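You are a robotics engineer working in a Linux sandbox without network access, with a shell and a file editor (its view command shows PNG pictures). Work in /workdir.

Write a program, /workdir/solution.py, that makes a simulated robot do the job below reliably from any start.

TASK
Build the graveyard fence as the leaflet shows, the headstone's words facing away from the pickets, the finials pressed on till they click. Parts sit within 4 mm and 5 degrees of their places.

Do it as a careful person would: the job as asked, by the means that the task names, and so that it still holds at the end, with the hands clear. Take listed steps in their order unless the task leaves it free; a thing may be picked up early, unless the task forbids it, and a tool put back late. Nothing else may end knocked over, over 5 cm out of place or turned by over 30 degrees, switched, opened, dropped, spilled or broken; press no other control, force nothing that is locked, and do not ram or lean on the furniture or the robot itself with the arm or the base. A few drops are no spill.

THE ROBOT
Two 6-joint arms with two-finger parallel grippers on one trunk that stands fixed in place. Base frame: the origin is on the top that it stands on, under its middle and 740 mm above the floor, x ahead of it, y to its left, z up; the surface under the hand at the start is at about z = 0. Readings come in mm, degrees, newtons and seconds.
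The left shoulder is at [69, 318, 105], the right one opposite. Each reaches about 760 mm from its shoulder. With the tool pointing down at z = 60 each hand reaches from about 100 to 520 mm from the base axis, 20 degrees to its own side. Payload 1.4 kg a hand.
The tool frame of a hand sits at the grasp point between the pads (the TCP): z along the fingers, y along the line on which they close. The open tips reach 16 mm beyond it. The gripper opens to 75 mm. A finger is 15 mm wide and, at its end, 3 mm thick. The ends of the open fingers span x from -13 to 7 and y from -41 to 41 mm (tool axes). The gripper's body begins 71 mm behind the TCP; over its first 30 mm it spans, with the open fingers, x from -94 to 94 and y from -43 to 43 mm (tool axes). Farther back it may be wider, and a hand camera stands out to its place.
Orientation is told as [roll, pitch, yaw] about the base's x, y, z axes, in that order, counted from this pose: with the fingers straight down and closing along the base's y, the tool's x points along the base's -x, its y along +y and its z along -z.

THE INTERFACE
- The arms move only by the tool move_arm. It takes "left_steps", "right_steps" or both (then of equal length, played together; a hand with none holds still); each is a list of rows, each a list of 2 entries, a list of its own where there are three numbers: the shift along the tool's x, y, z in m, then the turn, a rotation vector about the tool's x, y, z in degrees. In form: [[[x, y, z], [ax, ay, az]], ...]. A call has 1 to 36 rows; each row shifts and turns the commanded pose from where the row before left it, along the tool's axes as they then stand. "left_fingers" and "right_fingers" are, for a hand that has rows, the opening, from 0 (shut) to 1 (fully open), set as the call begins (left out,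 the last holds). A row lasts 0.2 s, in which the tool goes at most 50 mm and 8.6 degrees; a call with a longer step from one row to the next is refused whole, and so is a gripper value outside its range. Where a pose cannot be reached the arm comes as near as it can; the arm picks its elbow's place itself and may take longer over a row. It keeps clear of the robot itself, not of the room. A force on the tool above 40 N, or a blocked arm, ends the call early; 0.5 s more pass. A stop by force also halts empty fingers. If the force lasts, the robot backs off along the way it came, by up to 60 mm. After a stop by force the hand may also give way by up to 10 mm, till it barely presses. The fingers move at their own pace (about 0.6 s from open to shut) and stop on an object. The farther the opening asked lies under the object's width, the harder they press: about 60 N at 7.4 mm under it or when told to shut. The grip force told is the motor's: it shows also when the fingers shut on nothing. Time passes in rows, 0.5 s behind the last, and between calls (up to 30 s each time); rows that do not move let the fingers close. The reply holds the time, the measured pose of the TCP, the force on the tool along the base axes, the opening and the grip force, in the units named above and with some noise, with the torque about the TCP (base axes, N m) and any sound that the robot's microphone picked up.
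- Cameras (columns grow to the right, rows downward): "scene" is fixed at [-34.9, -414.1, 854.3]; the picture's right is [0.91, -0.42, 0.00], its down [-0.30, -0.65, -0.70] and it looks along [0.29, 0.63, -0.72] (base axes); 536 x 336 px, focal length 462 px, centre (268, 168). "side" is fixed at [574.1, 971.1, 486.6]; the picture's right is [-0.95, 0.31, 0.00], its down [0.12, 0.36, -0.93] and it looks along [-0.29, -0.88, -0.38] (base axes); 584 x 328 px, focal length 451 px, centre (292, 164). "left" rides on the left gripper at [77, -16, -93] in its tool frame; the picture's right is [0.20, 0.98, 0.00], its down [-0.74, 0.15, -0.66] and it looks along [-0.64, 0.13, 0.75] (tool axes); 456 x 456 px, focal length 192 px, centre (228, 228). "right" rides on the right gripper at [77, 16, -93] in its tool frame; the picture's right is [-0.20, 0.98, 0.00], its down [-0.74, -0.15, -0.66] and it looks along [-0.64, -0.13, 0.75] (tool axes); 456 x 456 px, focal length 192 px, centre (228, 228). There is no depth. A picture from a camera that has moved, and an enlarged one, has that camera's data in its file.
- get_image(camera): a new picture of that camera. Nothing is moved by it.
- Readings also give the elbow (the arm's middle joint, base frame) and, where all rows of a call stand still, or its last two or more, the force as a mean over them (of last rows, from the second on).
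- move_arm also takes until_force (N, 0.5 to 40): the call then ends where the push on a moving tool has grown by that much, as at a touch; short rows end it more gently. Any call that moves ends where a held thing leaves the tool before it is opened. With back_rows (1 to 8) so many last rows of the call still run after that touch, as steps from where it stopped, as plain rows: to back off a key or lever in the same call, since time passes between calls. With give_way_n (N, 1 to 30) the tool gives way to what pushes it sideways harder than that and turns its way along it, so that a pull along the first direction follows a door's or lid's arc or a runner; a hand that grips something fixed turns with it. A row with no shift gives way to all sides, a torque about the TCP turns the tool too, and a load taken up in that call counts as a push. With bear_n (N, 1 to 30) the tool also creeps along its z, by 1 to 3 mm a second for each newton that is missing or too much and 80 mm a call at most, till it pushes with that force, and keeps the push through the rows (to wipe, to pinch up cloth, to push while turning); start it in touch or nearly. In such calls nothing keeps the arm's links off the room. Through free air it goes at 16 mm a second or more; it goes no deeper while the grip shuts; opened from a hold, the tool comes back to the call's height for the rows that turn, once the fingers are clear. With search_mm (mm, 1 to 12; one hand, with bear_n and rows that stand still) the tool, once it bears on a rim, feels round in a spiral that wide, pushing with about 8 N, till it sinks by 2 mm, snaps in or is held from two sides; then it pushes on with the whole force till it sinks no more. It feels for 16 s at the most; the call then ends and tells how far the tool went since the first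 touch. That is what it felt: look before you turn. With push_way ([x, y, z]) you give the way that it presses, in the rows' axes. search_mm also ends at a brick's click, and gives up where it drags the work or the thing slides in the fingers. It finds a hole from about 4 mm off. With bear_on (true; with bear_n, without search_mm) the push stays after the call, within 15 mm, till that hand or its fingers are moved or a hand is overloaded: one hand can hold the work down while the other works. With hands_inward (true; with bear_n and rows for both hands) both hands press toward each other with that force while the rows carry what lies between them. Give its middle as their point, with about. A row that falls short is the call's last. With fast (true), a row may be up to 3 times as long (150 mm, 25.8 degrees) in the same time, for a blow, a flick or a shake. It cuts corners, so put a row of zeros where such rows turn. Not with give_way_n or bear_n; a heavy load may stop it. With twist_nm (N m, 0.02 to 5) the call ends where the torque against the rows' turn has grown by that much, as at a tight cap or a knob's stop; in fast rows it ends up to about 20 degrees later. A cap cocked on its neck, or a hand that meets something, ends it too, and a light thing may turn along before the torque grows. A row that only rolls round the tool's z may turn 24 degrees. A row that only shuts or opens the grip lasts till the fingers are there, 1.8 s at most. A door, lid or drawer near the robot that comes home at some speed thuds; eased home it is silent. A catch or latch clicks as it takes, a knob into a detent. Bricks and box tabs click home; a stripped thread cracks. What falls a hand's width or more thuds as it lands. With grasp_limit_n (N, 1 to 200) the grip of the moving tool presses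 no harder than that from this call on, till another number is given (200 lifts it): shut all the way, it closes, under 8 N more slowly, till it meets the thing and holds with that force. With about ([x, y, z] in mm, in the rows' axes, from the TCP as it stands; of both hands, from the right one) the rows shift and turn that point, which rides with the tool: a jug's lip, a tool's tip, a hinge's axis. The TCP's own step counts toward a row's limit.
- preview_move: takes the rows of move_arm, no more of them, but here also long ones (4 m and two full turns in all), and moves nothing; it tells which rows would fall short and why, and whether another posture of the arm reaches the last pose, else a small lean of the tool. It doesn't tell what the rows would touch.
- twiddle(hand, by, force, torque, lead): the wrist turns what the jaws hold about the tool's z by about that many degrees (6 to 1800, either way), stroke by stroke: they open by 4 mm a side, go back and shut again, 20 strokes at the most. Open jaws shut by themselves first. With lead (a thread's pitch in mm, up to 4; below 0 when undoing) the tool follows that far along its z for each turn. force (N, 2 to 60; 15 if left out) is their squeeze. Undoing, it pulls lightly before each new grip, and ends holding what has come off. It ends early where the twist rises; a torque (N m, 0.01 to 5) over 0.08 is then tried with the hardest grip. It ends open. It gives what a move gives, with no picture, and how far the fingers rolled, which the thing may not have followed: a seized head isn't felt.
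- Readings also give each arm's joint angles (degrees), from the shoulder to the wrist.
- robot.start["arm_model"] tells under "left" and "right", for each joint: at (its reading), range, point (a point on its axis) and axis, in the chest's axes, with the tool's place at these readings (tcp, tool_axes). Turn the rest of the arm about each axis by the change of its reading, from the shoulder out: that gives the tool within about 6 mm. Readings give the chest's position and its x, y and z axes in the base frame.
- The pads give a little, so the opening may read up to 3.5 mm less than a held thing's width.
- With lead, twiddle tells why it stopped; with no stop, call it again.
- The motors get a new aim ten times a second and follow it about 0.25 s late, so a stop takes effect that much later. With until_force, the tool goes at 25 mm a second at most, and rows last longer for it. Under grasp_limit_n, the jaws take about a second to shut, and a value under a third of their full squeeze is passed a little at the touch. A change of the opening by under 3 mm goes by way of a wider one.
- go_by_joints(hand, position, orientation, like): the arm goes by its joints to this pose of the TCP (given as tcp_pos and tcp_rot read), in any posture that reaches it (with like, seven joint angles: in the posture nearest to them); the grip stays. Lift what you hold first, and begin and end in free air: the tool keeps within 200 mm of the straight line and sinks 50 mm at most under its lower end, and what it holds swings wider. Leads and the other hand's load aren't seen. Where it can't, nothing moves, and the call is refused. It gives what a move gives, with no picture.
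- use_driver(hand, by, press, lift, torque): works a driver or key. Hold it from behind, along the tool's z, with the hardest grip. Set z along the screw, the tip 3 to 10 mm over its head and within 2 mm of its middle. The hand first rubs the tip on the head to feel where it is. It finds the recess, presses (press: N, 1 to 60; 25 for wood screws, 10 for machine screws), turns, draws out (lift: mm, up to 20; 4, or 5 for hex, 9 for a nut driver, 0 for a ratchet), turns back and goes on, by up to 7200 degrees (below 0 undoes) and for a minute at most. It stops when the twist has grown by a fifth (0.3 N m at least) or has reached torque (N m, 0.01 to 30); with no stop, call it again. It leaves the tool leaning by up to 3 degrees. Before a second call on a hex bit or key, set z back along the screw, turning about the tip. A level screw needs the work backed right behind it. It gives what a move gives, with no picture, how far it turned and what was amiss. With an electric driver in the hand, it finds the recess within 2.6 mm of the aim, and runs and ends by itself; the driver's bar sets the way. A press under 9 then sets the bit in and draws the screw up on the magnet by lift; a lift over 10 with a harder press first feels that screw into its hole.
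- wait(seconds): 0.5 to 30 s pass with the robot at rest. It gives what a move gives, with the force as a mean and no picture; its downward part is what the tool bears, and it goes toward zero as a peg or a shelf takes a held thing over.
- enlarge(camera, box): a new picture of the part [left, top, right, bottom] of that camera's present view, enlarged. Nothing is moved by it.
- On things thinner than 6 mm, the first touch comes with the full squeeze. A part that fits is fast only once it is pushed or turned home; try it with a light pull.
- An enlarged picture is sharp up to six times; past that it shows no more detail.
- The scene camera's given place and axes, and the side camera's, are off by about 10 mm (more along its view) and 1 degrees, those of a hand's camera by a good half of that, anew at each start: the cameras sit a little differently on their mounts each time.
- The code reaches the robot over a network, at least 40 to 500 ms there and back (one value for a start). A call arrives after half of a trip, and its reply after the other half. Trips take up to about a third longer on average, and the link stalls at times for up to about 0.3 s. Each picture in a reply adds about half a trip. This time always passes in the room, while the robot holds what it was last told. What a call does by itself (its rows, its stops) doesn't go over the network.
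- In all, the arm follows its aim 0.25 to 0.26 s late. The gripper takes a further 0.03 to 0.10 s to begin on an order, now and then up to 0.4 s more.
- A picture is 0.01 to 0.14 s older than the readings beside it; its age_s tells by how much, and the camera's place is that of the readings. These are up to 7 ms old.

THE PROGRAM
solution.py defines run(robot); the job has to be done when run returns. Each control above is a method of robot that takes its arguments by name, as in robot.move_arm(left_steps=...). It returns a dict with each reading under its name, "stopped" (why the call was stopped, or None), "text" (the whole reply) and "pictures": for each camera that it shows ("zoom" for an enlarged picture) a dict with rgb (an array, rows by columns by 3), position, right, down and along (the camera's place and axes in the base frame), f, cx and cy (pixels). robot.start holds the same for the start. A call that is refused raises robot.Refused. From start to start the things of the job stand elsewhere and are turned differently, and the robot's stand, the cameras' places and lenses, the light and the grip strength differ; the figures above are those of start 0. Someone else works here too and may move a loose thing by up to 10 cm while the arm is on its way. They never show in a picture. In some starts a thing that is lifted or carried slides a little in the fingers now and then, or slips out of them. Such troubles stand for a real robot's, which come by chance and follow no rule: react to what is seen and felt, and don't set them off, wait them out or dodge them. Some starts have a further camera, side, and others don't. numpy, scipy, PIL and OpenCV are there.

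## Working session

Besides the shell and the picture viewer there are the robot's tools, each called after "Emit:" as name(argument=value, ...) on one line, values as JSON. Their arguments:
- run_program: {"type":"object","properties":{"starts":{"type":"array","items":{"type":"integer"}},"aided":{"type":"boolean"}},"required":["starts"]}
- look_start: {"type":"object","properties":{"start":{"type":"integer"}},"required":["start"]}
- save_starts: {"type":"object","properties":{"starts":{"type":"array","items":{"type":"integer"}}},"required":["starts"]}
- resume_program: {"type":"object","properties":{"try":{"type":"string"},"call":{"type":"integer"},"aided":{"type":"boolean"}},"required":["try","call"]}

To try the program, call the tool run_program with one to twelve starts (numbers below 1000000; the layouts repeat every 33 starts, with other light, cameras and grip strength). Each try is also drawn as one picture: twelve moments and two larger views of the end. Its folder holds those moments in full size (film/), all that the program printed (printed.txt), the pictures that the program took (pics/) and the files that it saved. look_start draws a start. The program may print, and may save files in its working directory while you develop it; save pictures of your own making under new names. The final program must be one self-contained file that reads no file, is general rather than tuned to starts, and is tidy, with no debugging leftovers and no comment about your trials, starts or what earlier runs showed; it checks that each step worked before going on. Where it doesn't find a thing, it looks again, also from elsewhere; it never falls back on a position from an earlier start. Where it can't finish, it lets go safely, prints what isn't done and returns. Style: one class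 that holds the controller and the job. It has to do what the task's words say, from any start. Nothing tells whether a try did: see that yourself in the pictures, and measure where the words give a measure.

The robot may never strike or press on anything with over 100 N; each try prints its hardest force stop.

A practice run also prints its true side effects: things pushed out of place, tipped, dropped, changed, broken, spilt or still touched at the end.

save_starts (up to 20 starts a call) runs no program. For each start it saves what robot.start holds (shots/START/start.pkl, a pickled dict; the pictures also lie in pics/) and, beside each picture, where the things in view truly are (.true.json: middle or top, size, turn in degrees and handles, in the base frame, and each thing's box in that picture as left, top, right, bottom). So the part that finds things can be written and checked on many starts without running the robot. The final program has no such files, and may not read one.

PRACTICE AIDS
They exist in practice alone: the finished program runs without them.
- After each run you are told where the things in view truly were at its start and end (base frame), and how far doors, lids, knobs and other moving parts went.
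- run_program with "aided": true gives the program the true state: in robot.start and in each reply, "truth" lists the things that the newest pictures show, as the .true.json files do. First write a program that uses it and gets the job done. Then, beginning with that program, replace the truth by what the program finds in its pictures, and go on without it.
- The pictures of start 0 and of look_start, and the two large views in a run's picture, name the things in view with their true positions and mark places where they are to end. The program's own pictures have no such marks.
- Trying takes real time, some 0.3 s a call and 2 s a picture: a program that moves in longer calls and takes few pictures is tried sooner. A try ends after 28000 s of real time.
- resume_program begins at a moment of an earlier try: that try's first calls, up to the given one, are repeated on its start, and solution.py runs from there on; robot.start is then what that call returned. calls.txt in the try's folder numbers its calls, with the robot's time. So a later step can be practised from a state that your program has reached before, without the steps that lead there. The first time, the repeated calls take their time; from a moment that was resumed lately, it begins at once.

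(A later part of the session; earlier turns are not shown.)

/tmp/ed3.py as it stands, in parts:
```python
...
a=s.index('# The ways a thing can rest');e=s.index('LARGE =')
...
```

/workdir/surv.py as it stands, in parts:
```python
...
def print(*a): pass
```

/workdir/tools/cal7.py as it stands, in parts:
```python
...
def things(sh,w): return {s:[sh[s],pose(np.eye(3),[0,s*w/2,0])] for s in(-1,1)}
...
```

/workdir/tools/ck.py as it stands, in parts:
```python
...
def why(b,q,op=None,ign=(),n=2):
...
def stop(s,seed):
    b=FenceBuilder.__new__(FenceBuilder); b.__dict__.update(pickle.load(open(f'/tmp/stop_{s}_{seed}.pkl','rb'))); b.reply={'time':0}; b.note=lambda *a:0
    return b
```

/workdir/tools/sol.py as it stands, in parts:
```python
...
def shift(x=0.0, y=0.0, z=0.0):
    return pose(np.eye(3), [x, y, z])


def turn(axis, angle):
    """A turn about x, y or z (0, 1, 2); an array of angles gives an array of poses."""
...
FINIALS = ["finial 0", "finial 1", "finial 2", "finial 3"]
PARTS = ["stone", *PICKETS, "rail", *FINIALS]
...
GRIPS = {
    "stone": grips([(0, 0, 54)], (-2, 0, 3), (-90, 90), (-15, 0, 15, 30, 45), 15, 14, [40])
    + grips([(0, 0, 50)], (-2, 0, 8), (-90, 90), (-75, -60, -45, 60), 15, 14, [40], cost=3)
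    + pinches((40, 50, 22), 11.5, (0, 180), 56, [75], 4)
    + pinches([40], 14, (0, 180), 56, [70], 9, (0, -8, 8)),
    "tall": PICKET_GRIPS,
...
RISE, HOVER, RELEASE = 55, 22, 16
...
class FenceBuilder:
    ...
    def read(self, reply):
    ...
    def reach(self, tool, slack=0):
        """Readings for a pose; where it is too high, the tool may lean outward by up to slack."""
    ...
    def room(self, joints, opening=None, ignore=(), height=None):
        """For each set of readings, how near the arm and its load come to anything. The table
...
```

Emit:
run_program(starts=[152,212,215,216,221,202,205,206], aided=false)

```text
start 152: the program ran to its end; ended at 845 s after 514 calls; force stops 0; side effects: none; picture: runs/022_start152/film.png
truly, at the start (base frame, mm): short picket middle [222.0, 553.0, 74.0], turned -90.0 degrees; tall picket middle [278.0, 553.0, 89.0], turned -90.0 degrees; tall picket middle [278.0, 497.0, 89.0], turned -90.0 degrees; short picket middle [222.0, 497.0, 74.0], turned -90.0 degrees; fence cross rail middle [400.0, 345.0, 6.0], turned 52.0 degrees; small headstone middle [330.0, 115.0, 44.0], turned -90.0 degrees; finial middle [460.0, 170.0, 24.0], turned 151.0 degrees; finial middle [161.0, 265.0, 24.0], turned -60.0 degrees; finial middle [157.0, 31.0, 24.0], turned -20.0 degrees; finial middle [36.0, 115.0, 24.0], turned -52.0 degrees; bat body middle [257.0, -235.0, 42.0], turned -180.0 degrees; bat leaflet middle [614.0, -235.0, 133.0], turned -90.0 degrees; fence leaflet middle [625.0, 333.0, 133.0], turned -89.0 degrees; right bat wing middle [234.0, -76.0, 8.0], turned 180.0 degrees; bat head middle [312.0, -23.0, 25.0], turned -150.0 degrees
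truly, at the end (base frame, mm): short picket middle [256.0, 230.0, 80.0], turned -144.0 degrees; tall picket middle [256.0, 290.0, 95.0], turned -167.0 degrees; tall picket middle [256.0, 350.0, 95.0], turned -154.0 degrees; short picket middle [256.0, 410.0, 80.0], turned -131.0 degrees; fence cross rail middle [256.0, 319.0, 116.0], turned 90.0 degrees; small headstone middle [216.0, 320.0, 50.0], turned -90.0 degrees; finial middle [256.0, 290.0, 187.0], turned 165.0 degrees; finial middle [256.0, 350.0, 187.0], turned -103.0 degrees; finial middle [256.0, 230.0, 157.0], turned 24.0 degrees; finial middle [256.0, 410.0, 157.0], turned 36.0 degrees
The fence is built.

start 212: the program ran to its end; ended at 695 s after 413 calls; force stops 0; side effects: none; picture: runs/022_start212/film.png
truly, at the start (base frame, mm): short picket middle [222.0, 553.0, 74.0], turned -90.0 degrees; tall picket middle [278.0, 553.0, 89.0], turned -90.0 degrees; tall picket middle [278.0, 497.0, 89.0], turned -90.0 degrees; short picket middle [222.0, 497.0, 74.0], turned -90.0 degrees; fence cross rail middle [343.0, 345.0, 6.0], turned 79.0 degrees; small headstone middle [330.0, 115.0, 44.0], turned -90.0 degrees; finial middle [71.0, 101.0, 24.0], turned 39.0 degrees; finial middle [177.0, 450.0, 24.0], turned 91.0 degrees; finial middle [185.0, 145.0, 24.0], turned 178.0 degrees; finial middle [179.0, 45.0, 24.0], turned 124.0 degrees; bat body middle [257.0, -235.0, 42.0], turned -180.0 degrees; fence leaflet middle [540.0, 415.0, 133.0], turned -96.0 degrees; bat leaflet middle [614.0, -235.0, 133.0], turned -90.0 degrees; right bat wing middle [234.0, -76.0, 8.0], turned 180.0 degrees; bat head middle [312.0, -23.0, 25.0], turned -150.0 degrees
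truly, at the end (base frame, mm): short picket middle [256.0, 230.0, 80.0], turned -145.0 degrees; tall picket middle [256.0, 290.0, 95.0], turned -149.0 degrees; tall picket middle [256.0, 350.0, 95.0], turned -138.0 degrees; short picket middle [256.0, 410.0, 80.0], turned -138.0 degrees; fence cross rail middle [256.0, 320.0, 116.0], turned 90.0 degrees; small headstone middle [216.0, 320.0, 50.0], turned -90.0 degrees; finial middle [256.0, 410.0, 157.0], turned -157.0 degrees; finial middle [256.0, 290.0, 187.0], turned 91.0 degrees; finial middle [256.0, 230.0, 157.0], turned 177.0 degrees; finial middle [256.0, 350.0, 187.0], turned -160.0 degrees
The fence is built.

start 215: the program ran to its end; ended at 865 s after 548 calls; force stops 0; side effects: none; picture: runs/022_start215/film.png
truly, at the start (base frame, mm): short picket middle [222.0, 353.0, 74.0], turned -90.0 degrees; tall picket middle [278.0, 353.0, 89.0], turned -90.0 degrees; tall picket middle [278.0, 298.0, 89.0], turned -80.0 degrees; short picket middle [222.0, 297.0, 74.0], turned -90.0 degrees; fence cross rail middle [140.0, 234.0, 6.0], turned 90.0 degrees; small headstone middle [330.0, -85.0, 44.0], turned -90.0 degrees; finial middle [75.0, -158.0, 24.0], turned -39.0 degrees; finial middle [333.0, -6.0, 24.0], turned -134.0 degrees; finial middle [162.0, -32.0, 24.0], turned 108.0 degrees; finial middle [398.0, 66.0, 24.0], turned -5.0 degrees; bat head middle [312.0, -223.0, 25.0], turned -150.0 degrees; fence leaflet middle [561.0, 182.0, 133.0], turned -96.0 degrees; right bat wing middle [234.0, -277.0, 8.0], turned 180.0 degrees; bat body middle [257.0, -435.0, 42.0], turned 180.0 degrees; bat leaflet middle [614.0, -435.0, 133.0], turned -90.0 degrees
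truly, at the end (base frame, mm): short picket middle [256.0, 210.0, 80.0], turned -162.0 degrees; tall picket middle [256.0, 150.0, 95.0], turned -135.0 degrees; tall picket middle [256.0, 90.0, 95.0], turned -139.0 degrees; short picket middle [256.0, 30.0, 80.0], turned -146.0 degrees; fence cross rail middle [256.0, 120.0, 116.0], turned 90.0 degrees; small headstone middle [216.0, 120.0, 50.0], turned -90.0 degrees; finial middle [256.0, 210.0, 157.0], turned 21.0 degrees; finial middle [256.0, 90.0, 187.0], turned -77.0 degrees; finial middle [256.0, 30.0, 157.0], turned 103.0 degrees; finial middle [256.0, 150.0, 187.0], turned 15.0 degrees; bat body middle [257.0, -435.0, 42.0], turned 180.0 degrees
The fence is built.

start 216: the program ran to its end; ended at 734 s after 496 calls; force stops 0; side effects: none; picture: runs/022_start216/film.png
truly, at the start (base frame, mm): short picket middle [222.0, 553.0, 74.0], turned -90.0 degrees; tall picket middle [278.0, 553.0, 89.0], turned -90.0 degrees; tall picket middle [278.0, 497.0, 89.0], turned -90.0 degrees; short picket middle [222.0, 497.0, 74.0], turned -90.0 degrees; fence cross rail middle [357.0, 343.0, 6.0], turned 102.0 degrees; small headstone middle [330.0, 115.0, 44.0], turned -90.0 degrees; finial middle [172.0, 175.0, 24.0], turned 5.0 degrees; finial middle [150.0, 233.0, 24.0], turned 3.0 degrees; finial middle [79.0, 126.0, 24.0], turned -65.0 degrees; finial middle [140.0, 424.0, 24.0], turned 86.0 degrees; fence leaflet middle [534.0, 388.0, 133.0], turned -91.0 degrees; bat body middle [257.0, -235.0, 42.0], turned -180.0 degrees; bat leaflet middle [614.0, -235.0, 133.0], turned -90.0 degrees; right bat wing middle [234.0, -76.0, 8.0], turned 180.0 degrees; bat head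 middle [312.0, -23.0, 25.0], turned -150.0 degrees
truly, at the end (base frame, mm): short picket middle [256.0, 230.0, 80.0], turned -147.0 degrees; tall picket middle [256.0, 290.0, 95.0], turned -131.0 degrees; tall picket middle [256.0, 350.0, 95.0], turned -148.0 degrees; short picket middle [256.0, 410.0, 80.0], turned -140.0 degrees; fence cross rail middle [256.0, 320.0, 116.0], turned -90.0 degrees; small headstone middle [216.0, 320.0, 50.0], turned -90.0 degrees; finial middle [256.0, 410.0, 157.0], turned 25.0 degrees; finial middle [256.0, 230.0, 157.0], turned -10.0 degrees; finial middle [256.0, 290.0, 187.0], turned -19.0 degrees; finial middle [256.0, 350.0, 187.0], turned 110.0 degrees
Setback: stopped in row 10 (left hand): the held thing left the tool; the commanded pose is now the measured one
The fence is built.

start 221: the program ran to its end; ended at 897 s after 592 calls; force stops 0; side effects: none; picture: runs/022_start221/film.png
truly, at the start (base frame, mm): short picket middle [222.0, 553.0, 74.0], turned -90.0 degrees; tall picket middle [278.0, 553.0, 89.0], turned -90.0 degrees; tall picket middle [278.0, 497.0, 89.0], turned -90.0 degrees; short picket middle [222.0, 497.0, 74.0], turned -90.0 degrees; fence cross rail middle [391.0, 299.0, 6.0], turned 104.0 degrees; small headstone middle [330.0, 115.0, 44.0], turned -90.0 degrees; finial middle [111.0, 11.0, 24.0], turned -109.0 degrees; finial middle [27.0, 166.0, 24.0], turned -32.0 degrees; finial middle [158.0, 343.0, 24.0], turned 47.0 degrees; bat body middle [257.0, -235.0, 42.0], turned -180.0 degrees; fence leaflet middle [602.0, 318.0, 133.0], turned -90.0 degrees; bat leaflet middle [614.0, -235.0, 133.0], turned -90.0 degrees; right bat wing middle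 [234.0, -76.0, 8.0], turned 180.0 degrees
truly, at the end (base frame, mm): short picket middle [256.0, 230.0, 80.0], turned -150.0 degrees; tall picket middle [256.0, 290.0, 95.0], turned -151.0 degrees; tall picket middle [256.0, 350.0, 95.0], turned -153.0 degrees; short picket middle [256.0, 410.0, 80.0], turned -149.0 degrees; fence cross rail middle [256.0, 320.0, 116.0], turned -90.0 degrees; small headstone middle [216.0, 320.0, 50.0], turned -91.0 degrees; finial middle [256.0, 290.0, 187.0], turned -69.0 degrees; finial middle [256.0, 410.0, 157.0], turned 27.0 degrees; finial middle [256.0, 230.0, 157.0], turned -9.0 degrees; finial middle [256.0, 350.0, 187.0], turned -101.0 degrees
Setback: rail is not where it was
Setback: stopped in row 17 (left hand): the held thing left the tool; the commanded pose is now the measured one
The fence is built.

start 202: the program ran to its end; ended at 552 s after 397 calls; force stops 0; side effects: none; picture: runs/022_start202/film.png
truly, at the start (base frame, mm): short picket middle [222.0, 453.0, 74.0], turned -90.0 degrees; tall picket middle [278.0, 453.0, 89.0], turned -90.0 degrees; tall picket middle [278.0, 397.0, 89.0], turned -90.0 degrees; short picket middle [222.0, 397.0, 74.0], turned -90.0 degrees; fence cross rail middle [365.0, 181.0, 6.0], turned 58.0 degrees; small headstone middle [330.0, 15.0, 44.0], turned -90.0 degrees; finial middle [136.0, 192.0, 24.0], turned -111.0 degrees; finial middle [384.0, -18.0, 24.0], turned -141.0 degrees; finial middle [143.0, 115.0, 24.0], turned -146.0 degrees; finial middle [113.0, 67.0, 24.0], turned -24.0 degrees; bat body middle [257.0, -335.0, 42.0], turned -180.0 degrees; bat leaflet middle [614.0, -335.0, 133.0], turned -90.0 degrees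; bat head middle [312.0, -123.0, 25.0], turned -150.0 degrees
truly, at the end (base frame, mm): short picket middle [256.0, 310.0, 80.0], turned -179.0 degrees; tall picket middle [256.0, 250.0, 95.0], turned -123.0 degrees; tall picket middle [256.0, 190.0, 95.0], turned -132.0 degrees; short picket middle [256.0, 130.0, 80.0], turned 178.0 degrees; fence cross rail middle [256.0, 220.0, 116.0], turned -90.0 degrees; small headstone middle [216.0, 220.0, 50.0], turned -90.0 degrees; finial middle [256.0, 250.0, 187.0], turned -109.0 degrees; finial middle [256.0, 130.0, 157.0], turned -173.0 degrees; finial middle [256.0, 190.0, 187.0], turned -149.0 degrees; finial middle [256.0, 310.0, 157.0], turned 55.0 degrees
The fence is built.

start 205: the program ran to its end; ended at 637 s after 437 calls; force stops 0; side effects: none; picture: runs/022_start205/film.png
truly, at the start (base frame, mm): short picket middle [222.0, 353.0, 74.0], turned -90.0 degrees; tall picket middle [278.0, 353.0, 89.0], turned -90.0 degrees; tall picket middle [278.0, 298.0, 89.0], turned -80.0 degrees; short picket middle [222.0, 297.0, 74.0], turned -90.0 degrees; fence cross rail middle [376.0, 172.0, 6.0], turned 75.0 degrees; small headstone middle [330.0, -85.0, 44.0], turned -90.0 degrees; finial middle [221.0, -54.0, 24.0], turned -69.0 degrees; finial middle [36.0, 95.0, 24.0], turned -156.0 degrees; finial middle [75.0, -33.0, 24.0], turned 91.0 degrees; finial middle [85.0, 97.0, 24.0], turned 166.0 degrees; bat head middle [312.0, -223.0, 25.0], turned -150.0 degrees; right bat wing middle [234.0, -277.0, 8.0], turned 180.0 degrees; bat body middle [257.0, -435.0, 42.0], turned 180.0 degrees; bat leaflet middle [614.0, -435.0, 133.0], turned -90.0 degrees; fence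 leaflet middle [623.0, 83.0, 133.0], turned -90.0 degrees
truly, at the end (base frame, mm): short picket middle [256.0, 210.0, 80.0], turned -168.0 degrees; tall picket middle [256.0, 150.0, 95.0], turned -139.0 degrees; tall picket middle [256.0, 90.0, 95.0], turned -125.0 degrees; short picket middle [256.0, 30.0, 80.0], turned -134.0 degrees; fence cross rail middle [256.0, 120.0, 116.0], turned 90.0 degrees; small headstone middle [216.0, 120.0, 50.0], turned -90.0 degrees; finial middle [256.0, 30.0, 157.0], turned -37.0 degrees; finial middle [256.0, 150.0, 187.0], turned -139.0 degrees; finial middle [256.0, 210.0, 157.0], turned -177.0 degrees; finial middle [256.0, 90.0, 187.0], turned -108.0 degrees; bat body middle [257.0, -435.0, 42.0], turned 180.0 degrees
The fence is built.

start 206: the program ran to its end; ended at 818 s after 522 calls; force stops 0; side effects: none; picture: runs/022_start206/film.png
truly, at the start (base frame, mm): short picket middle [222.0, 453.0, 74.0], turned -90.0 degrees; tall picket middle [278.0, 453.0, 89.0], turned -90.0 degrees; tall picket middle [278.0, 397.0, 89.0], turned -90.0 degrees; short picket middle [222.0, 397.0, 74.0], turned -90.0 degrees; fence cross rail middle [367.0, 234.0, 6.0], turned 92.0 degrees; small headstone middle [330.0, 15.0, 44.0], turned -90.0 degrees; finial middle [44.0, 97.0, 24.0], turned 178.0 degrees; finial middle [105.0, -29.0, 24.0], turned -118.0 degrees; finial middle [137.0, 186.0, 24.0], turned 108.0 degrees; finial middle [205.0, -35.0, 24.0], turned -41.0 degrees; bat body middle [257.0, -335.0, 42.0], turned -180.0 degrees; bat leaflet middle [614.0, -335.0, 133.0], turned -90.0 degrees; bat head middle [312.0, -123.0, 25.0], turned -150.0 degrees; right bat wing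 middle [234.0, -176.0, 8.0], turned 180.0 degrees
truly, at the end (base frame, mm): short picket middle [256.0, 310.0, 80.0], turned -167.0 degrees; tall picket middle [256.0, 250.0, 95.0], turned -121.0 degrees; tall picket middle [256.0, 190.0, 95.0], turned -172.0 degrees; short picket middle [256.0, 130.0, 80.0], turned 160.0 degrees; fence cross rail middle [257.0, 220.0, 116.0], turned 90.0 degrees; small headstone middle [216.0, 220.0, 50.0], turned -89.0 degrees; finial middle [256.0, 250.0, 187.0], turned -63.0 degrees; finial middle [256.0, 130.0, 157.0], turned -57.0 degrees; finial middle [256.0, 190.0, 187.0], turned -167.0 degrees; finial middle [256.0, 310.0, 157.0], turned 37.0 degrees; bat body middle [257.0, -335.0, 42.0], turned -180.0 degrees
The fence is built.
```

```bash
cd /workdir && cat tools/sum.sh tools/lg.sh; grep -n -B8 -A22 MISHAP runs/022_start216/printed.txt | cut -c1-170 | head -70
```

```text
#!/bin/bash
for d in /workdir/runs/$1*; do n=$(basename $d); echo "## $n $(tail -1 $d/dbg.txt | cut -d']' -f1) ok: $(grep -c OFFSET $d/dbg.txt)"; sed -E 's/ +/ /g; s/\[ /[/g; s/ \]/]/g; s/\. / /g; s/\.\]/]/g; s/^\[([0-9]+) [0-9]+s [0-9]+r\]/\1/' $d/dbg.txt | grep -E "MISHAP|WIDE|RELOCATE|!!|END|SLID|DROP|PLAN|TRUTH scene" | grep -v "{'heard': 'snap'}" | cut -c1-${2:-170} | head -${3:-14}; done
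#!/bin/bash
# compact log: lg.sh run [from-pattern]
sed -E 's/ +/ /g; s/\[ /[/g; s/ \]/]/g; s/\. / /g; s/\.\]/]/g; s/^\[([0-9]+) [0-9]+s [0-9]+r\]/\1/' /workdir/runs/$1*/dbg.txt | sed -n "/${2:-.}/,\$p"
```

```bash
cd /workdir && grep -c ok /tmp/t17_56.txt; grep -E 'FAIL|!' /tmp/t17_56.txt | cut -c1-260; tail -1 /tmp/t17_56.txt
```

```text
52
18 6 ok  [ 0  1 -1] R finial 1 l15 38s
```

```bash
cd /workdir && tools/sum.sh 022 150 10; tools/lg.sh 022_start216 | grep -B6 -A16 MISHAP | cut -c1-150; echo; tools/lg.sh 022_start221 | grep -B6 -A12 "MISHAP stopped" | cut -c1-150
```

```text
## 022_start152 [514 845s 1238r ok: 50
13 WIDE left [0.42, 0.91] 204.0
37 RELOCATE finial 2 left 13 [180 140 0 -0 -0 -137.7]
514 END []
## 022_start202 [397 552s 850r ok: 50
397 END []
## 022_start205 [437 637s 941r ok: 50
437 END []
## 022_start206 [522 818s 1160r ok: 50
522 END []
## 022_start212 [413 695s 938r ok: 50
266 WIDE left [0.68, 0.68] 162.0
413 END []
## 022_start215 [548 865s 1243r ok: 50
34 RELOCATE rail left 1 [80 80 0 -0 -0 -170.8]
343 WIDE left [0.69, 0.68] 100.0
352 WIDE left [0.62, 0.62] 110.0
366 WIDE left [0.63, 0.62] 140.0
378 WIDE left [0.68, 0.68] 195.0
483 WIDE left [0.64, 0.64] 121.0
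502 WIDE left [0.69, 0.7] 113.0
548 END []
## 022_start216 [496 734s 1067r ok: 51
39 RELOCATE finial 1 left 15 [200 120 0 0 0 -20.3]
298 !! {'stopped': 'stopped in row 10 (left hand): the held thing left the tool; the commanded pose is now the measured one', 'stopped in row 10 (left
298 MISHAP stopped in row 10 (left hand): the held thing left the tool; the commanded pose is now the measured one 0.0 [416.3 333.9 194.9]
496 END []
## 022_start221 [592 897s 1366r ok: 52
48 RELOCATE finial 2 left 8 [340 400 0 0 0 -69.7]
311 MISHAP rail is not where it was 57.7 [416.8 190.2 71.4]
393 !! {'stopped': 'stopped in row 17 (left hand): the held thing left the tool; the commanded pose is now the measured one', 'heard': 'thud', 'stoppe
393 MISHAP stopped in row 17 (left hand): the held thing left the tool; the commanded pose is now the measured one 0.0 [198.7 186.1 181.1]
592 END []
289 grasp rail [348.3 349.2 0.1 -0 -1 11.7] err [0.3 -1.5 0.8 -0.1 0.3 -0] [11.2 15.2 111.5 48.9 77.2 -67.4]
294 look [156] ['left'] base:0.93/90 finial1:0.97/65 holder:0.90/153
296 look [157, 158, 159] ['left', 'scene', 'side'] base:0.96/722 finial1:0.98/65 holder:0.90/310 rail:0.95/671 short0:0.92/139 short1:0.98/49 stone:0.
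296 inhand [0.1 0.2 -1.3 0.7 -0.3 0.2] 31.0
296 travel [-31.5 -13.7 95.3 84 102.4 56.9] 3
298 !! {'stopped': 'stopped in row 10 (left hand): the held thing left the tool; the commanded pose is now the measured one', 'stopped in row 10 (left
298 MISHAP stopped in row 10 (left hand): the held thing left the tool; the commanded pose is now the measured one 0.0 [416.3 333.9 194.9]
300 travel [-135 36.5 32.1 61.6 90 -0] 1
304 look [160] ['scene'] base:0.94/372 block:1.00/134 finial0:0.98/58 finial1:0.95/56 finial2:0.94/65 holder:0.98/65 short0:1.00/73 short1:0.97/39 sto
304 rated rail []
304 lead scene 0.89 [348.6 362.5 6] [-0 0 100]
304 lead scene 0.49 [316 448.1 37.9] [0 -0.1 100]
305 look [161] ['side'] base:0.95/318 block:1.00/93 finial0:1.00/33 finial2:0.98/84 finial3:0.94/69 holder:0.96/230 short0:1.00/47 short1:1.00/32 ston
305 both side [(0.9, array([349., 362., 6]), array([-0., 0., 100]))]
306 close ('rail', 0.13, 0.19, 0.19, 247, 202, 482) ('rail', 0.91, 0.95, 0.99, 319, 349, 362)
306 found rail side 0.91 [348.7 362.4 6] [0 0.1 100]
306 OFFSET rail [107.9 -110 15.4] False
306 plans rail [(-7, np.float64(14.8)), (-8, np.float64(11.6)), (-9, np.float64(9.8)), (-9, np.float64(12.8))]
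306 travel [8.3 13.9 99.8 62.8 76.7 -66.7] 2
310 look [162] ['left'] base:0.91/93 finial1:0.98/48 holder:0.88/158
312 look [163, 164, 165] ['left', 'scene', 'side'] base:0.95/782 finial1:1.00/47 holder:0.90/182 rail:0.99/741 block:0.99/159 short0:0.90/116 stone:0.
316 look [166] ['left'] base:0.77/66 holder:0.80/109
316 look [167] ['left'] base:0.77/66 holder:0.80/106 rail:0.84/141

386 grasp finial 0 [110.9 16.3 -0.1 -0.2 0.2 0.1] err [1.3 -0.2 0.3 0.2 -0.1 -0] [69.1 3.4 126 41.6 53.6 -75.7]
391 look [199] ['left'] 
391 look [200] ['left'] finial0:0.96/75
391 inhand [0 -0 -1 0 0.6 0] 21.5
391 travel [-36.2 -31.3 115.4 60.5 78.9 -13.4] 6
393 !! {'stopped': 'stopped in row 17 (left hand): the held thing left the tool; the commanded pose is now the measured one', 'heard': 'thud', 'stoppe
393 MISHAP stopped in row 17 (left hand): the held thing left the tool; the commanded pose is now the measured one 0.0 [198.7 186.1 181.1]
395 travel [-60 36.5 32.1 61.6 90 0] 1
398 look [201] ['scene'] base:0.90/245 finial1:0.97/66 finial2:0.92/48 rail:1.00/76 short1:0.95/37 stone:0.99/73 tall1:1.00/18
398 rated finial []
398 lead scene 0.6 [172.3 84.1 7.6] [2.2 -96.5 -26.3]
399 look [202] ['side'] base:0.88/120 finial1:0.98/45 finial3:0.96/47 holder:0.93/30 rail:0.97/36 short0:1.00/12 stone:0.97/119 tall0:0.97/30
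399 both side [(0.48, array([171., 88., 11]), array([2., -96., -26]))]
400 close ('finial 0', 0.42, 0.52, 0.6, 53, 175, 107) ('finial 0', -0.1, 0.06, 0.25, 16, 168, 65)
400 travel [67.1 -5.8 95.7 81.7 83.4 -35.4] 1
404 look [203] ['left'] finial1:0.96/73 finial3:0.96/48 holder:0.96/304
404 both left [(0.47, array([169., 93., 15]), array([6., -95., -32]))]
405 close ('finial 0', 0.23, 0.36, 0.3, 111, 170, 117) ('finial 0', 0.01, 0.1, 0.1, 125, 171, 71)
406 look [204] ['scene'] base:0.98/41 holder:0.80/15 rail:1.00/126 short0:0.80/50 tall0:0.98/62 tall1:0.96/54
```

View /workdir/runs/022_start221/film.png

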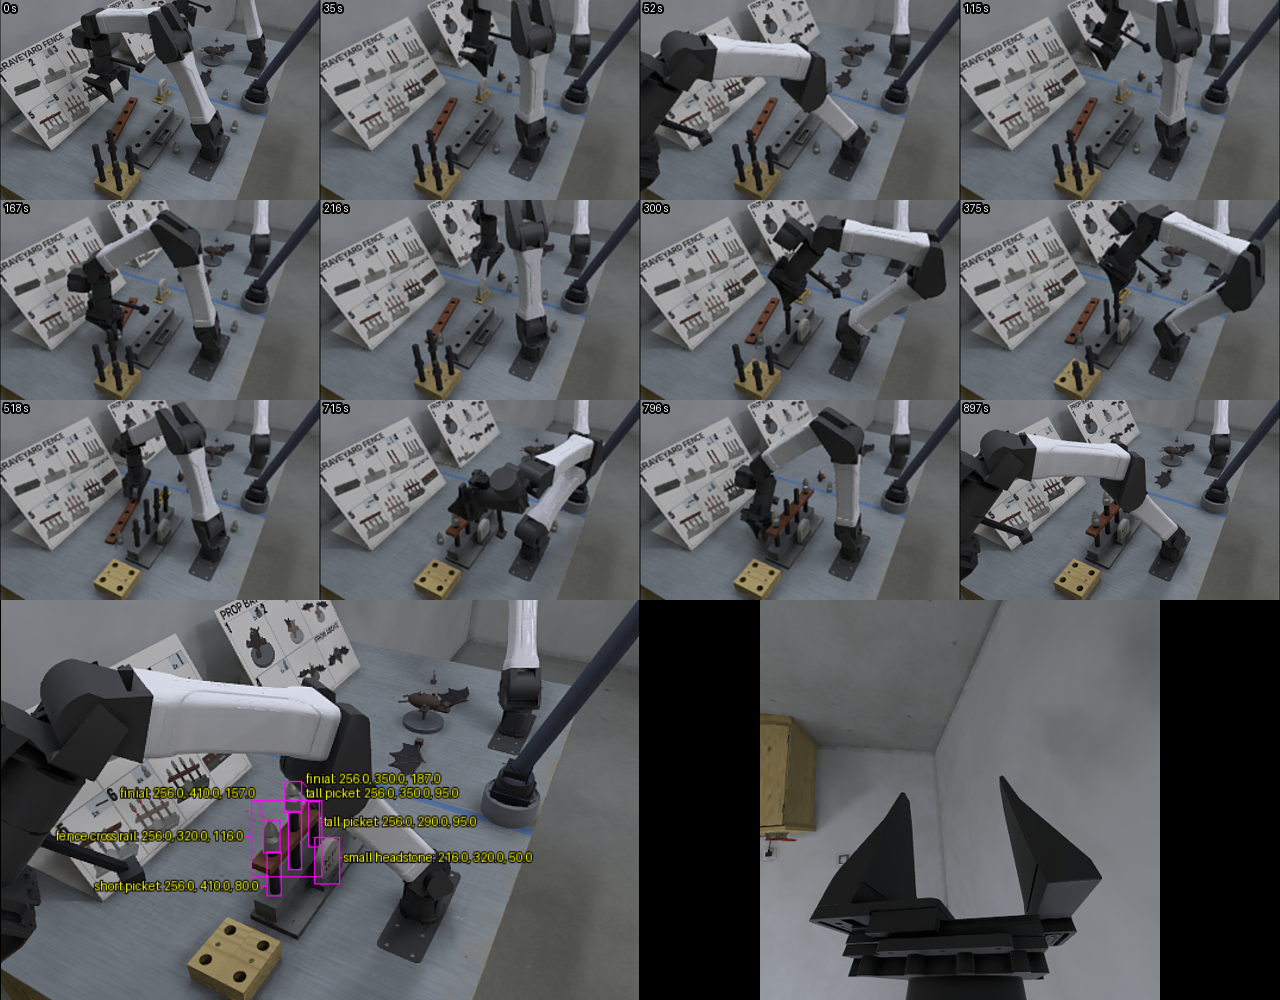

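```bash
cd /workdir && tools/lg.sh 022_start221 "^405 close" | head -60 | cut -c1-140
```

```text
405 close ('finial 0', 0.23, 0.36, 0.3, 111, 170, 117) ('finial 0', 0.01, 0.1, 0.1, 125, 171, 71)
406 look [204] ['scene'] base:0.98/41 holder:0.80/15 rail:1.00/126 short0:0.80/50 tall0:0.98/62 tall1:0.96/54
406 rated finial []
407 look [205] ['scene'] base:0.90/282 rail:1.00/49 short1:0.93/30 stone:0.82/107 tall1:1.00/18
407 rated finial []
408 look [206] ['side'] base:0.82/361 block:0.65/17 finial1:0.99/85 holder:0.94/168 rail:0.98/199 short0:0.97/60 short1:0.98/60 stone:0.99/1
408 rated finial []
409 look [207] ['side'] base:0.87/124 finial2:0.94/50 holder:0.85/189 rail:0.99/212 short0:0.97/63 short1:0.98/61 stone:0.96/111 tall0:0.90/
409 rated finial []
410 look [208] ['side'] base:0.83/413 block:0.90/102 finial2:0.95/91 holder:0.90/183 rail:0.99/155 short0:1.00/34 short1:0.98/61 stone:0.98/
410 rated finial []
410 travel [71 -8.3 103.5 80.2 88 12.7] 1
413 look [209] ['left'] base:0.89/197 finial1:0.89/47 finial3:0.97/33 holder:0.95/164 rail:0.95/37 short0:1.00/26
413 rated finial []
413 lead left 0.6 [172.7 91 9.5] [-8.7 -98.8 -12.9]
413 lead left 0.49 [165.9 108.6 24] [0 -0 100]
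414 look [210] ['side'] base:0.88/66 finial1:0.87/15 holder:0.87/189 rail:0.99/83 short0:0.98/60 stone:0.96/53 tall0:0.85/33
414 both side [(0.25, array([123., 133., 128]), array([31., -49., -82]))]
415 close ('finial 0', -0.03, 0.11, 0.08, 64, 115, 143) ('finial 0', -0.04, 0.06, 0.11, 61, 130, 121)
415 travel [69.8 -4.3 97.8 74.8 80.3 -37.8] 1
418 look [211] ['left'] finial1:0.97/69 finial3:0.98/53 holder:0.97/177
418 both left [(0.6, array([173., 91., 10]), array([-9., -99., -13]))]
419 close ('finial 0', 0.61, 0.71, 0.69, 119, 175, 115) ('finial 0', 0.04, 0.14, 0.12, 120, 174, 66)
420 look [212] ['scene'] base:0.94/17 finial3:0.93/97 rail:1.00/41 short0:0.96/23
420 both scene [(0.2, array([166., 109., 24]), array([-22., 16., 96]))]
421 close
422 look [213] ['side'] base:0.82/65 finial1:1.00/10 holder:0.90/177 rail:0.99/103 short0:0.97/62 stone:0.96/97 tall0:0.92/73
422 both side [(0.18, array([166., 109., 24]), array([0., -0., 100]))]
423 close
423 travel [68.2 -16.4 109.9 81.7 85.9 -40.5] 1
426 look [214] ['left'] base:0.92/66 finial1:0.97/58 finial3:0.93/45 holder:0.99/278 rail:1.00/30
426 both left [(0.39, array([166., 109., 24]), array([-22., 16., 96]))]
427 close ('finial 0', 0.12, 0.22, 0.21, 107, 173, 104)
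427 travel [57.2 -11.2 100.4 81.4 106.4 71.9] 1
430 look [215] ['left'] base:0.91/348 block:1.00/90 finial3:1.00/57 holder:0.94/157 rail:0.98/168 short0:1.00/27 short1:1.00/37 stone:0.97/6
430 rated finial []
430 lead left 0.68 [171.9 91.3 10.7] [-12.1 -98.5 -12.2]
431 look [216] ['side'] base:0.82/60 holder:0.88/191 rail:0.99/83 short0:0.98/59 stone:0.98/51 tall0:0.85/34
431 both side [(0.27, array([172., 91., 11]), array([-12., -99., -12]))]
432 close ('finial 0', 0.26, 0.44, 0.4, 40, 298, -13) ('finial 0', -0.31, -0.22, 0.15, 13, 169, 68)
432 travel [87.6 -18.3 109.2 80.7 103.1 74.3] 1
435 look [217] ['left'] base:0.95/193 finial1:0.88/80 finial2:1.00/13 finial3:0.94/35 holder:0.98/85 rail:0.99/140 short0:1.00/28 short1:1.0
435 both left [(0.53, array([172., 91., 11]), array([-12., -99., -12]))]
436 close ('finial 0', 0.78, 0.8, 0.95, 109, 175, 114) ('finial 0', 0.14, 0.19, 0.28, 110, 169, 67)
436 found finial 0 left 0.78 [171.7 90.8 10.5] [-12.8 -98.6 -10.7]
436 OFFSET finial 0 [312.6 -119.9 96.1] False
436 plans finial 0 [(3, np.float64(9.3)), (3, np.float64(11.6)), (-1, np.float64(13.3)), (-2, np.float64(15.6))]
436 travel [72.1 13.3 105.2 74.9 95.1 -21.4] 1
439 look [218] ['left'] base:0.90/114 finial1:0.89/83 finial3:0.96/23 holder:0.93/274
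439 look [219] ['left'] base:0.89/114 finial0:0.91/64 finial1:0.88/82 finial3:0.95/22 holder:0.92/275
443 look [220] ['left'] base:0.88/65 finial3:0.96/24 holder:0.89/220
443 look [221] ['left'] base:0.88/65 finial0:0.79/75 finial3:0.92/24 holder:0.88/221
445 settle 1.0 [3 7 -22 20 31 5] [-1 -23 -12 -1 -12 2]
445 grasp finial 0 [174.6 115.1 13 79.3 70.2 -70.9] err [-0 -0.9 0.8 0.3 -0.2 0] [72.5 17.6 113.2 62.7 95.2 -20.4]
450 look [222] ['left'] base:0.91/113 finial1:0.90/84 finial3:0.96/54 holder:0.90/283
451 look [223, 224] ['left', 'scene'] base:0.90/113 finial0:0.97/104 finial1:0.89/84 finial3:0.95/171 holder:0.91/282
451 inhand [1.5 0 -1.4 -0.1 1.1 -0.3] 22.0
451 travel [-75.8 -55.4 148 30.5 18.9 -31.9] 5
454 look [225] ['left'] rail:1.00/68 short1:1.00/50 tall0:1.00/35 tall1:1.00/62
454 look [226] ['left'] finial0:0.82/66 rail:1.00/68 short1:1.00/49 tall0:1.00/35 tall1:1.00/62
```

```bash
cd /workdir && cat tools/ck.py; cat > tools/t30.py <<'EOF'
from ck import *
b=stop(23,2)
for n in FINIALS: print(n, b.state[n][:3,3].round())
print(b.state['left','zero'].round(1), b.state['left','foot'][:3,3], b.state['base'][:3,3])
n='finial 3'
b.side='left'; b.held=None
import itertools
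res=[]
for g in GRIPS['finial']:
    for sp in np.arange(0,360,15):
        tool=b.state[n]@turn(2,sp)@g['pose']@g['cant']
        if tool[2,2]>0.1: continue
        col=[b.reach(shift(z=s*RISE)@tool,sl) for s,sl in zip((0,.35,.7,1),(0,2,10,18))]
        if any(c is None for c in col): continue
        r=b.room(np.array(col),g['opening'],(n,),4)
        res.append((r.min(),sp,g['cost'],g['opening'],col[int(r.argmin())],r))
res.sort(key=lambda r:-r[0])
print(len(res))
for r in res[:6]:
    print(np.round(r[0],1),r[1:4],r[4].round(),r[5].round(1)); why(b,r[4],r[3],(n,),3)
EOF
tools/py t30.py
```

```text
import os; os.environ['OMP_NUM_THREADS']=os.environ['OPENBLAS_NUM_THREADS']='1'
from sol import *
import glob
def load(run,call):
    f=glob.glob(f'/workdir/runs/{run}*/ck_{call:04d}.pkl')[0]
    b=FenceBuilder.__new__(FenceBuilder); b.__dict__.update(pickle.load(open(f,'rb'))); b.reply={'time':0}; b.note=lambda *a:print(*a)
    return b
def why(b,q,op=None,ign=(),n=2):
    side=b.side; own=b.arm_bodies(side,q,op); out=[]
    T={k:(*v,MARGINS.get(v[0],0)) for k,v in b.bodies().items() if k not in own and k not in ign and k!=b.held}
    bel=own[side,'palm'][1]@inv(FOOT[side]@chain(side,q)[6]); mv=list(own.values())
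    if b.held: mv.append((b.things[b.held],own[side,'palm'][1]@b.state[b.held]))
    for kind,P in mv:
        if kind=='shoulder': continue
        S=carry(P,SHAPES[kind]['skin'])[None]; U=dict(T)
        if kind!='upper arm' and not ign: out.append((round(float(S[...,2].min()*TRAVEL_ROOM/b.floor())),kind,'floor'))
        if kind not in LIMBS:
            U.update({x:(*own[side,x],SELF_MARGIN) for x in ('shoulder','upper arm')}); U.update({'guard'+s_:('guard',bel@shift(*f[:2,3]),0) for s_,f in FOOT.items()})
        for o,(ok,oP,m) in U.items(): out.append((round(float(gap(S,ok,oP,80.)[0]-m)),kind,o))
    return sorted(out,key=lambda e:e[0])[:n]
def stop(s,seed):
    b=FenceBuilder.__new__(FenceBuilder); b.__dict__.update(pickle.load(open(f'/tmp/stop_{s}_{seed}.pkl','rb'))); b.reply={'time':0}; b.note=lambda *a:0
    return b
finial 0 [256. 410. 133.]
finial 1 [256. 230. 133.]
finial 2 [256. 350. 163.]
finial 3 [158. 343.   0.]
[-0.5 -3.  -4.  -1.7  2.   2. ] [ 60. 300. 105.] [256. 320.   0.]
611
-6.8 (np.int64(270), np.float64(10.4), 39) [-14. -12. 147.  62. 101.  31.] [-6.8 -6.8 -5.7 -4.8]
-6.8 (np.int64(270), np.float64(12.4), 39) [-19.  -3. 143.  65.  98.  26.] [-6.8 -6.7 -6.  -5.5]
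-6.9 (np.int64(300), np.float64(11.55), 35) [-49.  -2. 146.  63.  79.  24.] [-6.9 -4.8 -2.8 -1. ]
-7.0 (np.int64(270), np.float64(8.4), 39) [ -8. -22. 152.  61. 107.  38.] [-7. -7. -7. -7.]
-7.1 (np.int64(270), np.float64(9.2), 39) [-25.  -7. 145.  63.  92.  19.] [-7.1 -6.8 -3.8 -5.9]
-7.6 (np.int64(285), np.float64(9.2), 39) [-46. -14. 150.  60.  78.  13.] [-7.6 -6.  -3.8 -1.9]
```

```bash
cd /workdir && cat >> tools/t30.py <<'EOF'
for r in res[:6]: print(why(b,r[4],r[3],(n,),3))
# before anything is fitted
for o in list(b.things):
    if o in PARTS and o!=n: del b.things[o]
res=[]
for g in GRIPS['finial']:
    for sp in np.arange(0,360,15):
        tool=b.state[n]@turn(2,sp)@g['pose']@g['cant']
        if tool[2,2]>0.1: continue
        col=[b.reach(shift(z=s*RISE)@tool,sl) for s,sl in zip((0,.35,.7,1),(0,2,10,18))]
        if any(c is None for c in col): continue
        r=b.room(np.array(col),g['opening'],(n,),4)
        res.append((r.min(),sp,g['cost'],g['opening'],col[int(r.argmin())],r))
res.sort(key=lambda r:-r[0])
for r in res[:8]:
    print(np.round(r[0],1),r[1:4],r[4].round(),r[5].round(1), why(b,r[4],r[3],(n,),3))
EOF
tools/py t30.py | tail -14 | sed 's/np\.[a-z0-9]*//g'
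```

```text
[(-7, 'finger-', 'stone'), (-6, 'wrist', 'tall 0'), (-6, 'palm', 'stone')]
[(-7, 'palm', 'stone'), (-7, 'finger-', 'stone'), (-6, 'finger+', 'guardleft')]
[(-7, 'finger+', 'guardleft'), (6, 'finger-', 'stone'), (9, 'finger-', 'base')]
[(-7, 'palm', 'tall 0'), (-7, 'finger-', 'stone'), (-7, 'finger-', 'tall 0')]
[(-7, 'finger+', 'guardleft'), (-7, 'finger-', 'stone'), (-6, 'camera', 'guardleft')]
[(-8, 'finger+', 'guardleft'), (-6, 'camera', 'guardleft'), (-1, 'camera', 'upper arm')]
-5.8 ((270), (12.4), 39) [-19.  -3. 143.  65.  98.  26.] [-5.8 -3.3 -0.8  1.3] [(-6, 'finger+', 'guardleft'), (-3, 'finger-', 'base'), (2, 'camera', 'guardleft')]
-5.8 ((270), (10.4), 39) [-14. -12. 147.  62. 101.  31.] [-5.8 -3.3 -0.8  1.3] [(-6, 'finger+', 'guardleft'), (-5, 'camera', 'guardleft'), (3, 'finger-', 'base')]
-5.8 ((270), (8.4), 39) [ -8. -22. 152.  61. 107.  38.] [-5.8 -3.6 -0.5  2.3] [(-6, 'camera', 'guardleft'), (-6, 'finger+', 'guardleft'), (3, 'camera', 'upper arm')]
-6.9 ((300), (11.55), 35) [-49.  -2. 146.  63.  79.  24.] [-6.9 -4.8 -2.8 -1. ] [(-7, 'finger+', 'guardleft'), (9, 'finger-', 'base'), (13, 'palm', 'base')]
-7.1 ((270), (9.2), 39) [-25.  -7. 145.  63.  92.  19.] [-7.1 -4.5 -1.9  0.3] [(-7, 'finger+', 'guardleft'), (-6, 'camera', 'guardleft'), (-1, 'camera', 'upper arm')]
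-7.6 ((285), (9.2), 39) [-46. -14. 150.  60.  78.  13.] [-7.6 -6.  -3.8 -1.9] [(-8, 'finger+', 'guardleft'), (-6, 'camera', 'guardleft'), (-1, 'camera', 'upper arm')]
-7.7 ((285), (11.55), 35) [-42.   1. 143.  64.  81.  17.] [-7.7 -6.5 -4.3 -2.4] [(-8, 'finger+', 'guardleft'), (-6, 'finger-', 'base'), (9, 'camera', 'upper arm')]
-8.1 ((285), (9.55), 35) [-39. -11. 148.  61.  84.  20.] [-8.1 -8.  -5.6 -3.6] [(-8, 'finger+', 'guardleft'), (2, 'camera', 'guardleft'), (8, 'camera', 'upper arm')]
```

```bash
cd /workdir && grep -c ' ok ' /tmp/t17_56.txt; grep -E 'FAIL|!' /tmp/t17_56.txt | cut -c1-260; cat src/[a-y]_*.py | grep -v '  #D$' > /tmp/final.py; wc /tmp/final.py; awk 'length>100{print FILENAME": "FNR": "$0}' /tmp/final.py; cat tools/ed.py; cat src/z_debug.py | head -50
python3 - <<'EOF'
import ast,re
src=open('/tmp/final.py').read(); t=ast.parse(src)
names=[]
for n in t.body:
    if isinstance(n,ast.FunctionDef): names.append(n.name)
    elif isinstance(n,ast.Assign):
        for x in n.targets:
            names+= [e.id for e in ast.walk(x) if isinstance(e,ast.Name)]
    elif isinstance(n,ast.ClassDef): names+=[m.name for m in n.body if isinstance(m,ast.FunctionDef)]
    elif isinstance(n,(ast.Import,ast.ImportFrom)): names+=[a.asname or a.name for a in n.names]
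print('unused',[n for n in names if len(re.findall(r'\b'+n+r'\b',src))<2])
print('nodoc',[m.name for m in ast.walk(t) if isinstance(m,ast.FunctionDef) and not ast.get_docstring(m)])
EOF
```

```text
60
 1887 11594 97628 /tmp/final.py
/tmp/final.py: 208:     stalk = [oblong(-20, -19, -8, 8, -128), oblong(-20, 80, -9, 9, -112), oblong(70, 80, -9, 9, -92)]
/tmp/final.py: 234:                             lathe([(34, -30), (34, 75)], 10), box(-26, 26, -44, 44, -30, 60)], grain=40),
/tmp/final.py: 506:     """Grips with the fingertips for a part that lies on its side, with the hand either way round."""
/tmp/final.py: 523:     "finial": grips([(0, 0, 12)], (0, 0, 8), [0], (-20, -10, 0, 10, 18, 26, 34, 45), 24, 23, (46, 35))
/tmp/final.py: 680:         places = dict(zip(LIMBS, frames), palm=frames[6], camera=frames[6] @ turn(2, 12 * HAND[side]))
/tmp/final.py: 873:         things that are screwed down don't fit, the camera is doubted more and sought more widely."""
/tmp/final.py: 927:                    if name not in ignore and (name in self.things or body[0] in ("mast", "shoulder")))
/tmp/final.py: 1303:         return self.must_reach(FOOT[self.side] @ turn(2, heading) @ shift(radius, 0, 165) @ lean(0, 35))
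import glob
def rep(old,new,count=1):
    hits=[f for f in sorted(glob.glob('/workdir/src/*.py')) if old in open(f).read()]
    assert len(hits)==1,(hits,old[:90])
    s=open(hits[0]).read(); assert count==0 or s.count(old)==count,(s.count(old),old[:90])
    open(hits[0],'w').write(s.replace(old,new))
def method(name,new):
    """replace a whole method"""
    import re
    for f in sorted(glob.glob('/workdir/src/[b-y]*.py')):
        s=open(f).read();m=re.search(r'^    def '+name+r'\(.*?(?=^    def |^    # ----|^    @|^def |\Z)',s,re.S|re.M)
        if m:
            tail='\n\n\n' if s[m.end():].startswith('def ') else '\n\n'
            open(f,'w').write(s[:m.start()]+(new.strip('\n')+tail if new.strip() else '')+s[m.end():]);return
    raise KeyError(name)


import pickle, time, builtins, os
np.set_printoptions(precision=1, suppress=True, linewidth=220)
_LOG = open("dbg.txt", "w"); _T0 = time.time(); _N = [0, 0]
def _note(self, *a):
    builtins.print(f"[{_N[1]} {self.reply['time']:.0f}s {time.time()-_T0:.0f}r]", *a, file=_LOG, flush=True)
def _draw(self, p, scale=2):
    im = cv2.resize(p["rgb"], None, fx=scale, fy=scale, interpolation=cv2.INTER_CUBIC)
    B = self.bodies(); names = [n for n in B if len(SHAPES[B[n][0]]["edges"])]
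    for n, rows in self.outlines(p, names).items():
        for u in trace(p, inv(self.eye(p["camera"])) @ B[n][1], rows)[0]:
            x, y = np.floor((u + .5) * scale - .5).astype(int); im[y:y+2, x:x+2] = (0, 255, 0)
    return im
def _show(self, pictures, marks):
    os.makedirs("ov", exist_ok=True); ids = []
    for p in pictures:
        _N[0] += 1; ids.append(_N[0])
        cv2.imwrite(f"ov/{_N[0]:03d}.jpg", _draw(self, p)[..., ::-1], [1, 88])
    self.note("  look", ids, [p["camera"] for p in pictures], " ".join(f"{n if isinstance(n,str) else n[1]}:{s:.2f}/{c}".replace(" ", "") for n, (s, c) in marks.items()))
FenceBuilder.note = _note; FenceBuilder.show = _show; FenceBuilder.draw = _draw; FenceBuilder.rated = []
def _heard(self, reply):
    known = ("time", "left", "right", "chest", "text", "pictures", "truth")
    extra = {k: v for k, v in reply.items() if not k.startswith(known) and v}
    if extra: self.note("  !!", extra)
FenceBuilder.heard = _heard
class _Counter:
    def __init__(s, r): s._r = r
    def __getattr__(s, n):
        f = getattr(s._r, n)
        if n in ("start", "Refused"): return f
        def g(**k):
            _N[1] += 1
            return f(**k)
        return g
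_init = FenceBuilder.__init__
def _init2(self, robot): _init(self, robot); self.robot = _Counter(robot)
FenceBuilder.__init__ = _init2
def _checkpoint(self, name):
    pickle.dump({k: v if k != "lens" else {c: {a: b for a, b in p.items() if a in ("f", "cx", "cy", "size", "camera")} for c, p in v.items()} for k, v in self.__dict__.items() if k not in ("robot", "reply")}, open(f"ck_{_N[1]:04d}.pkl", "wb"))
FenceBuilder.checkpoint = _checkpoint
unused ['__init__', 'run']
nodoc ['unit', 'pose', 'shift', 'untwist', 'inv', 'bearing', 'lattice', 'best_first', 'span', 'circle', 'oblong', 'box', 'lathe', 'shape', 'picket', 'make_shapes', 'read_tool', 'camera_pose', 'project', 'in_frame', 'sample', 'run', '__init__', 'put', 'tool', 'place', 'middle', 'skin', 'eye', 'arm_bodies', 'first_doubt', 'around', 'read', 'rows', 'must_reach', 'shows', 'forget', 'in_place', 'gripping', 'check_grip', 'lift', 'deliveries', 'set_down', 'change_hand', 'started', 'build', 'work', 'rides_on', 'spare', 'free', 'over', 'seat']
```

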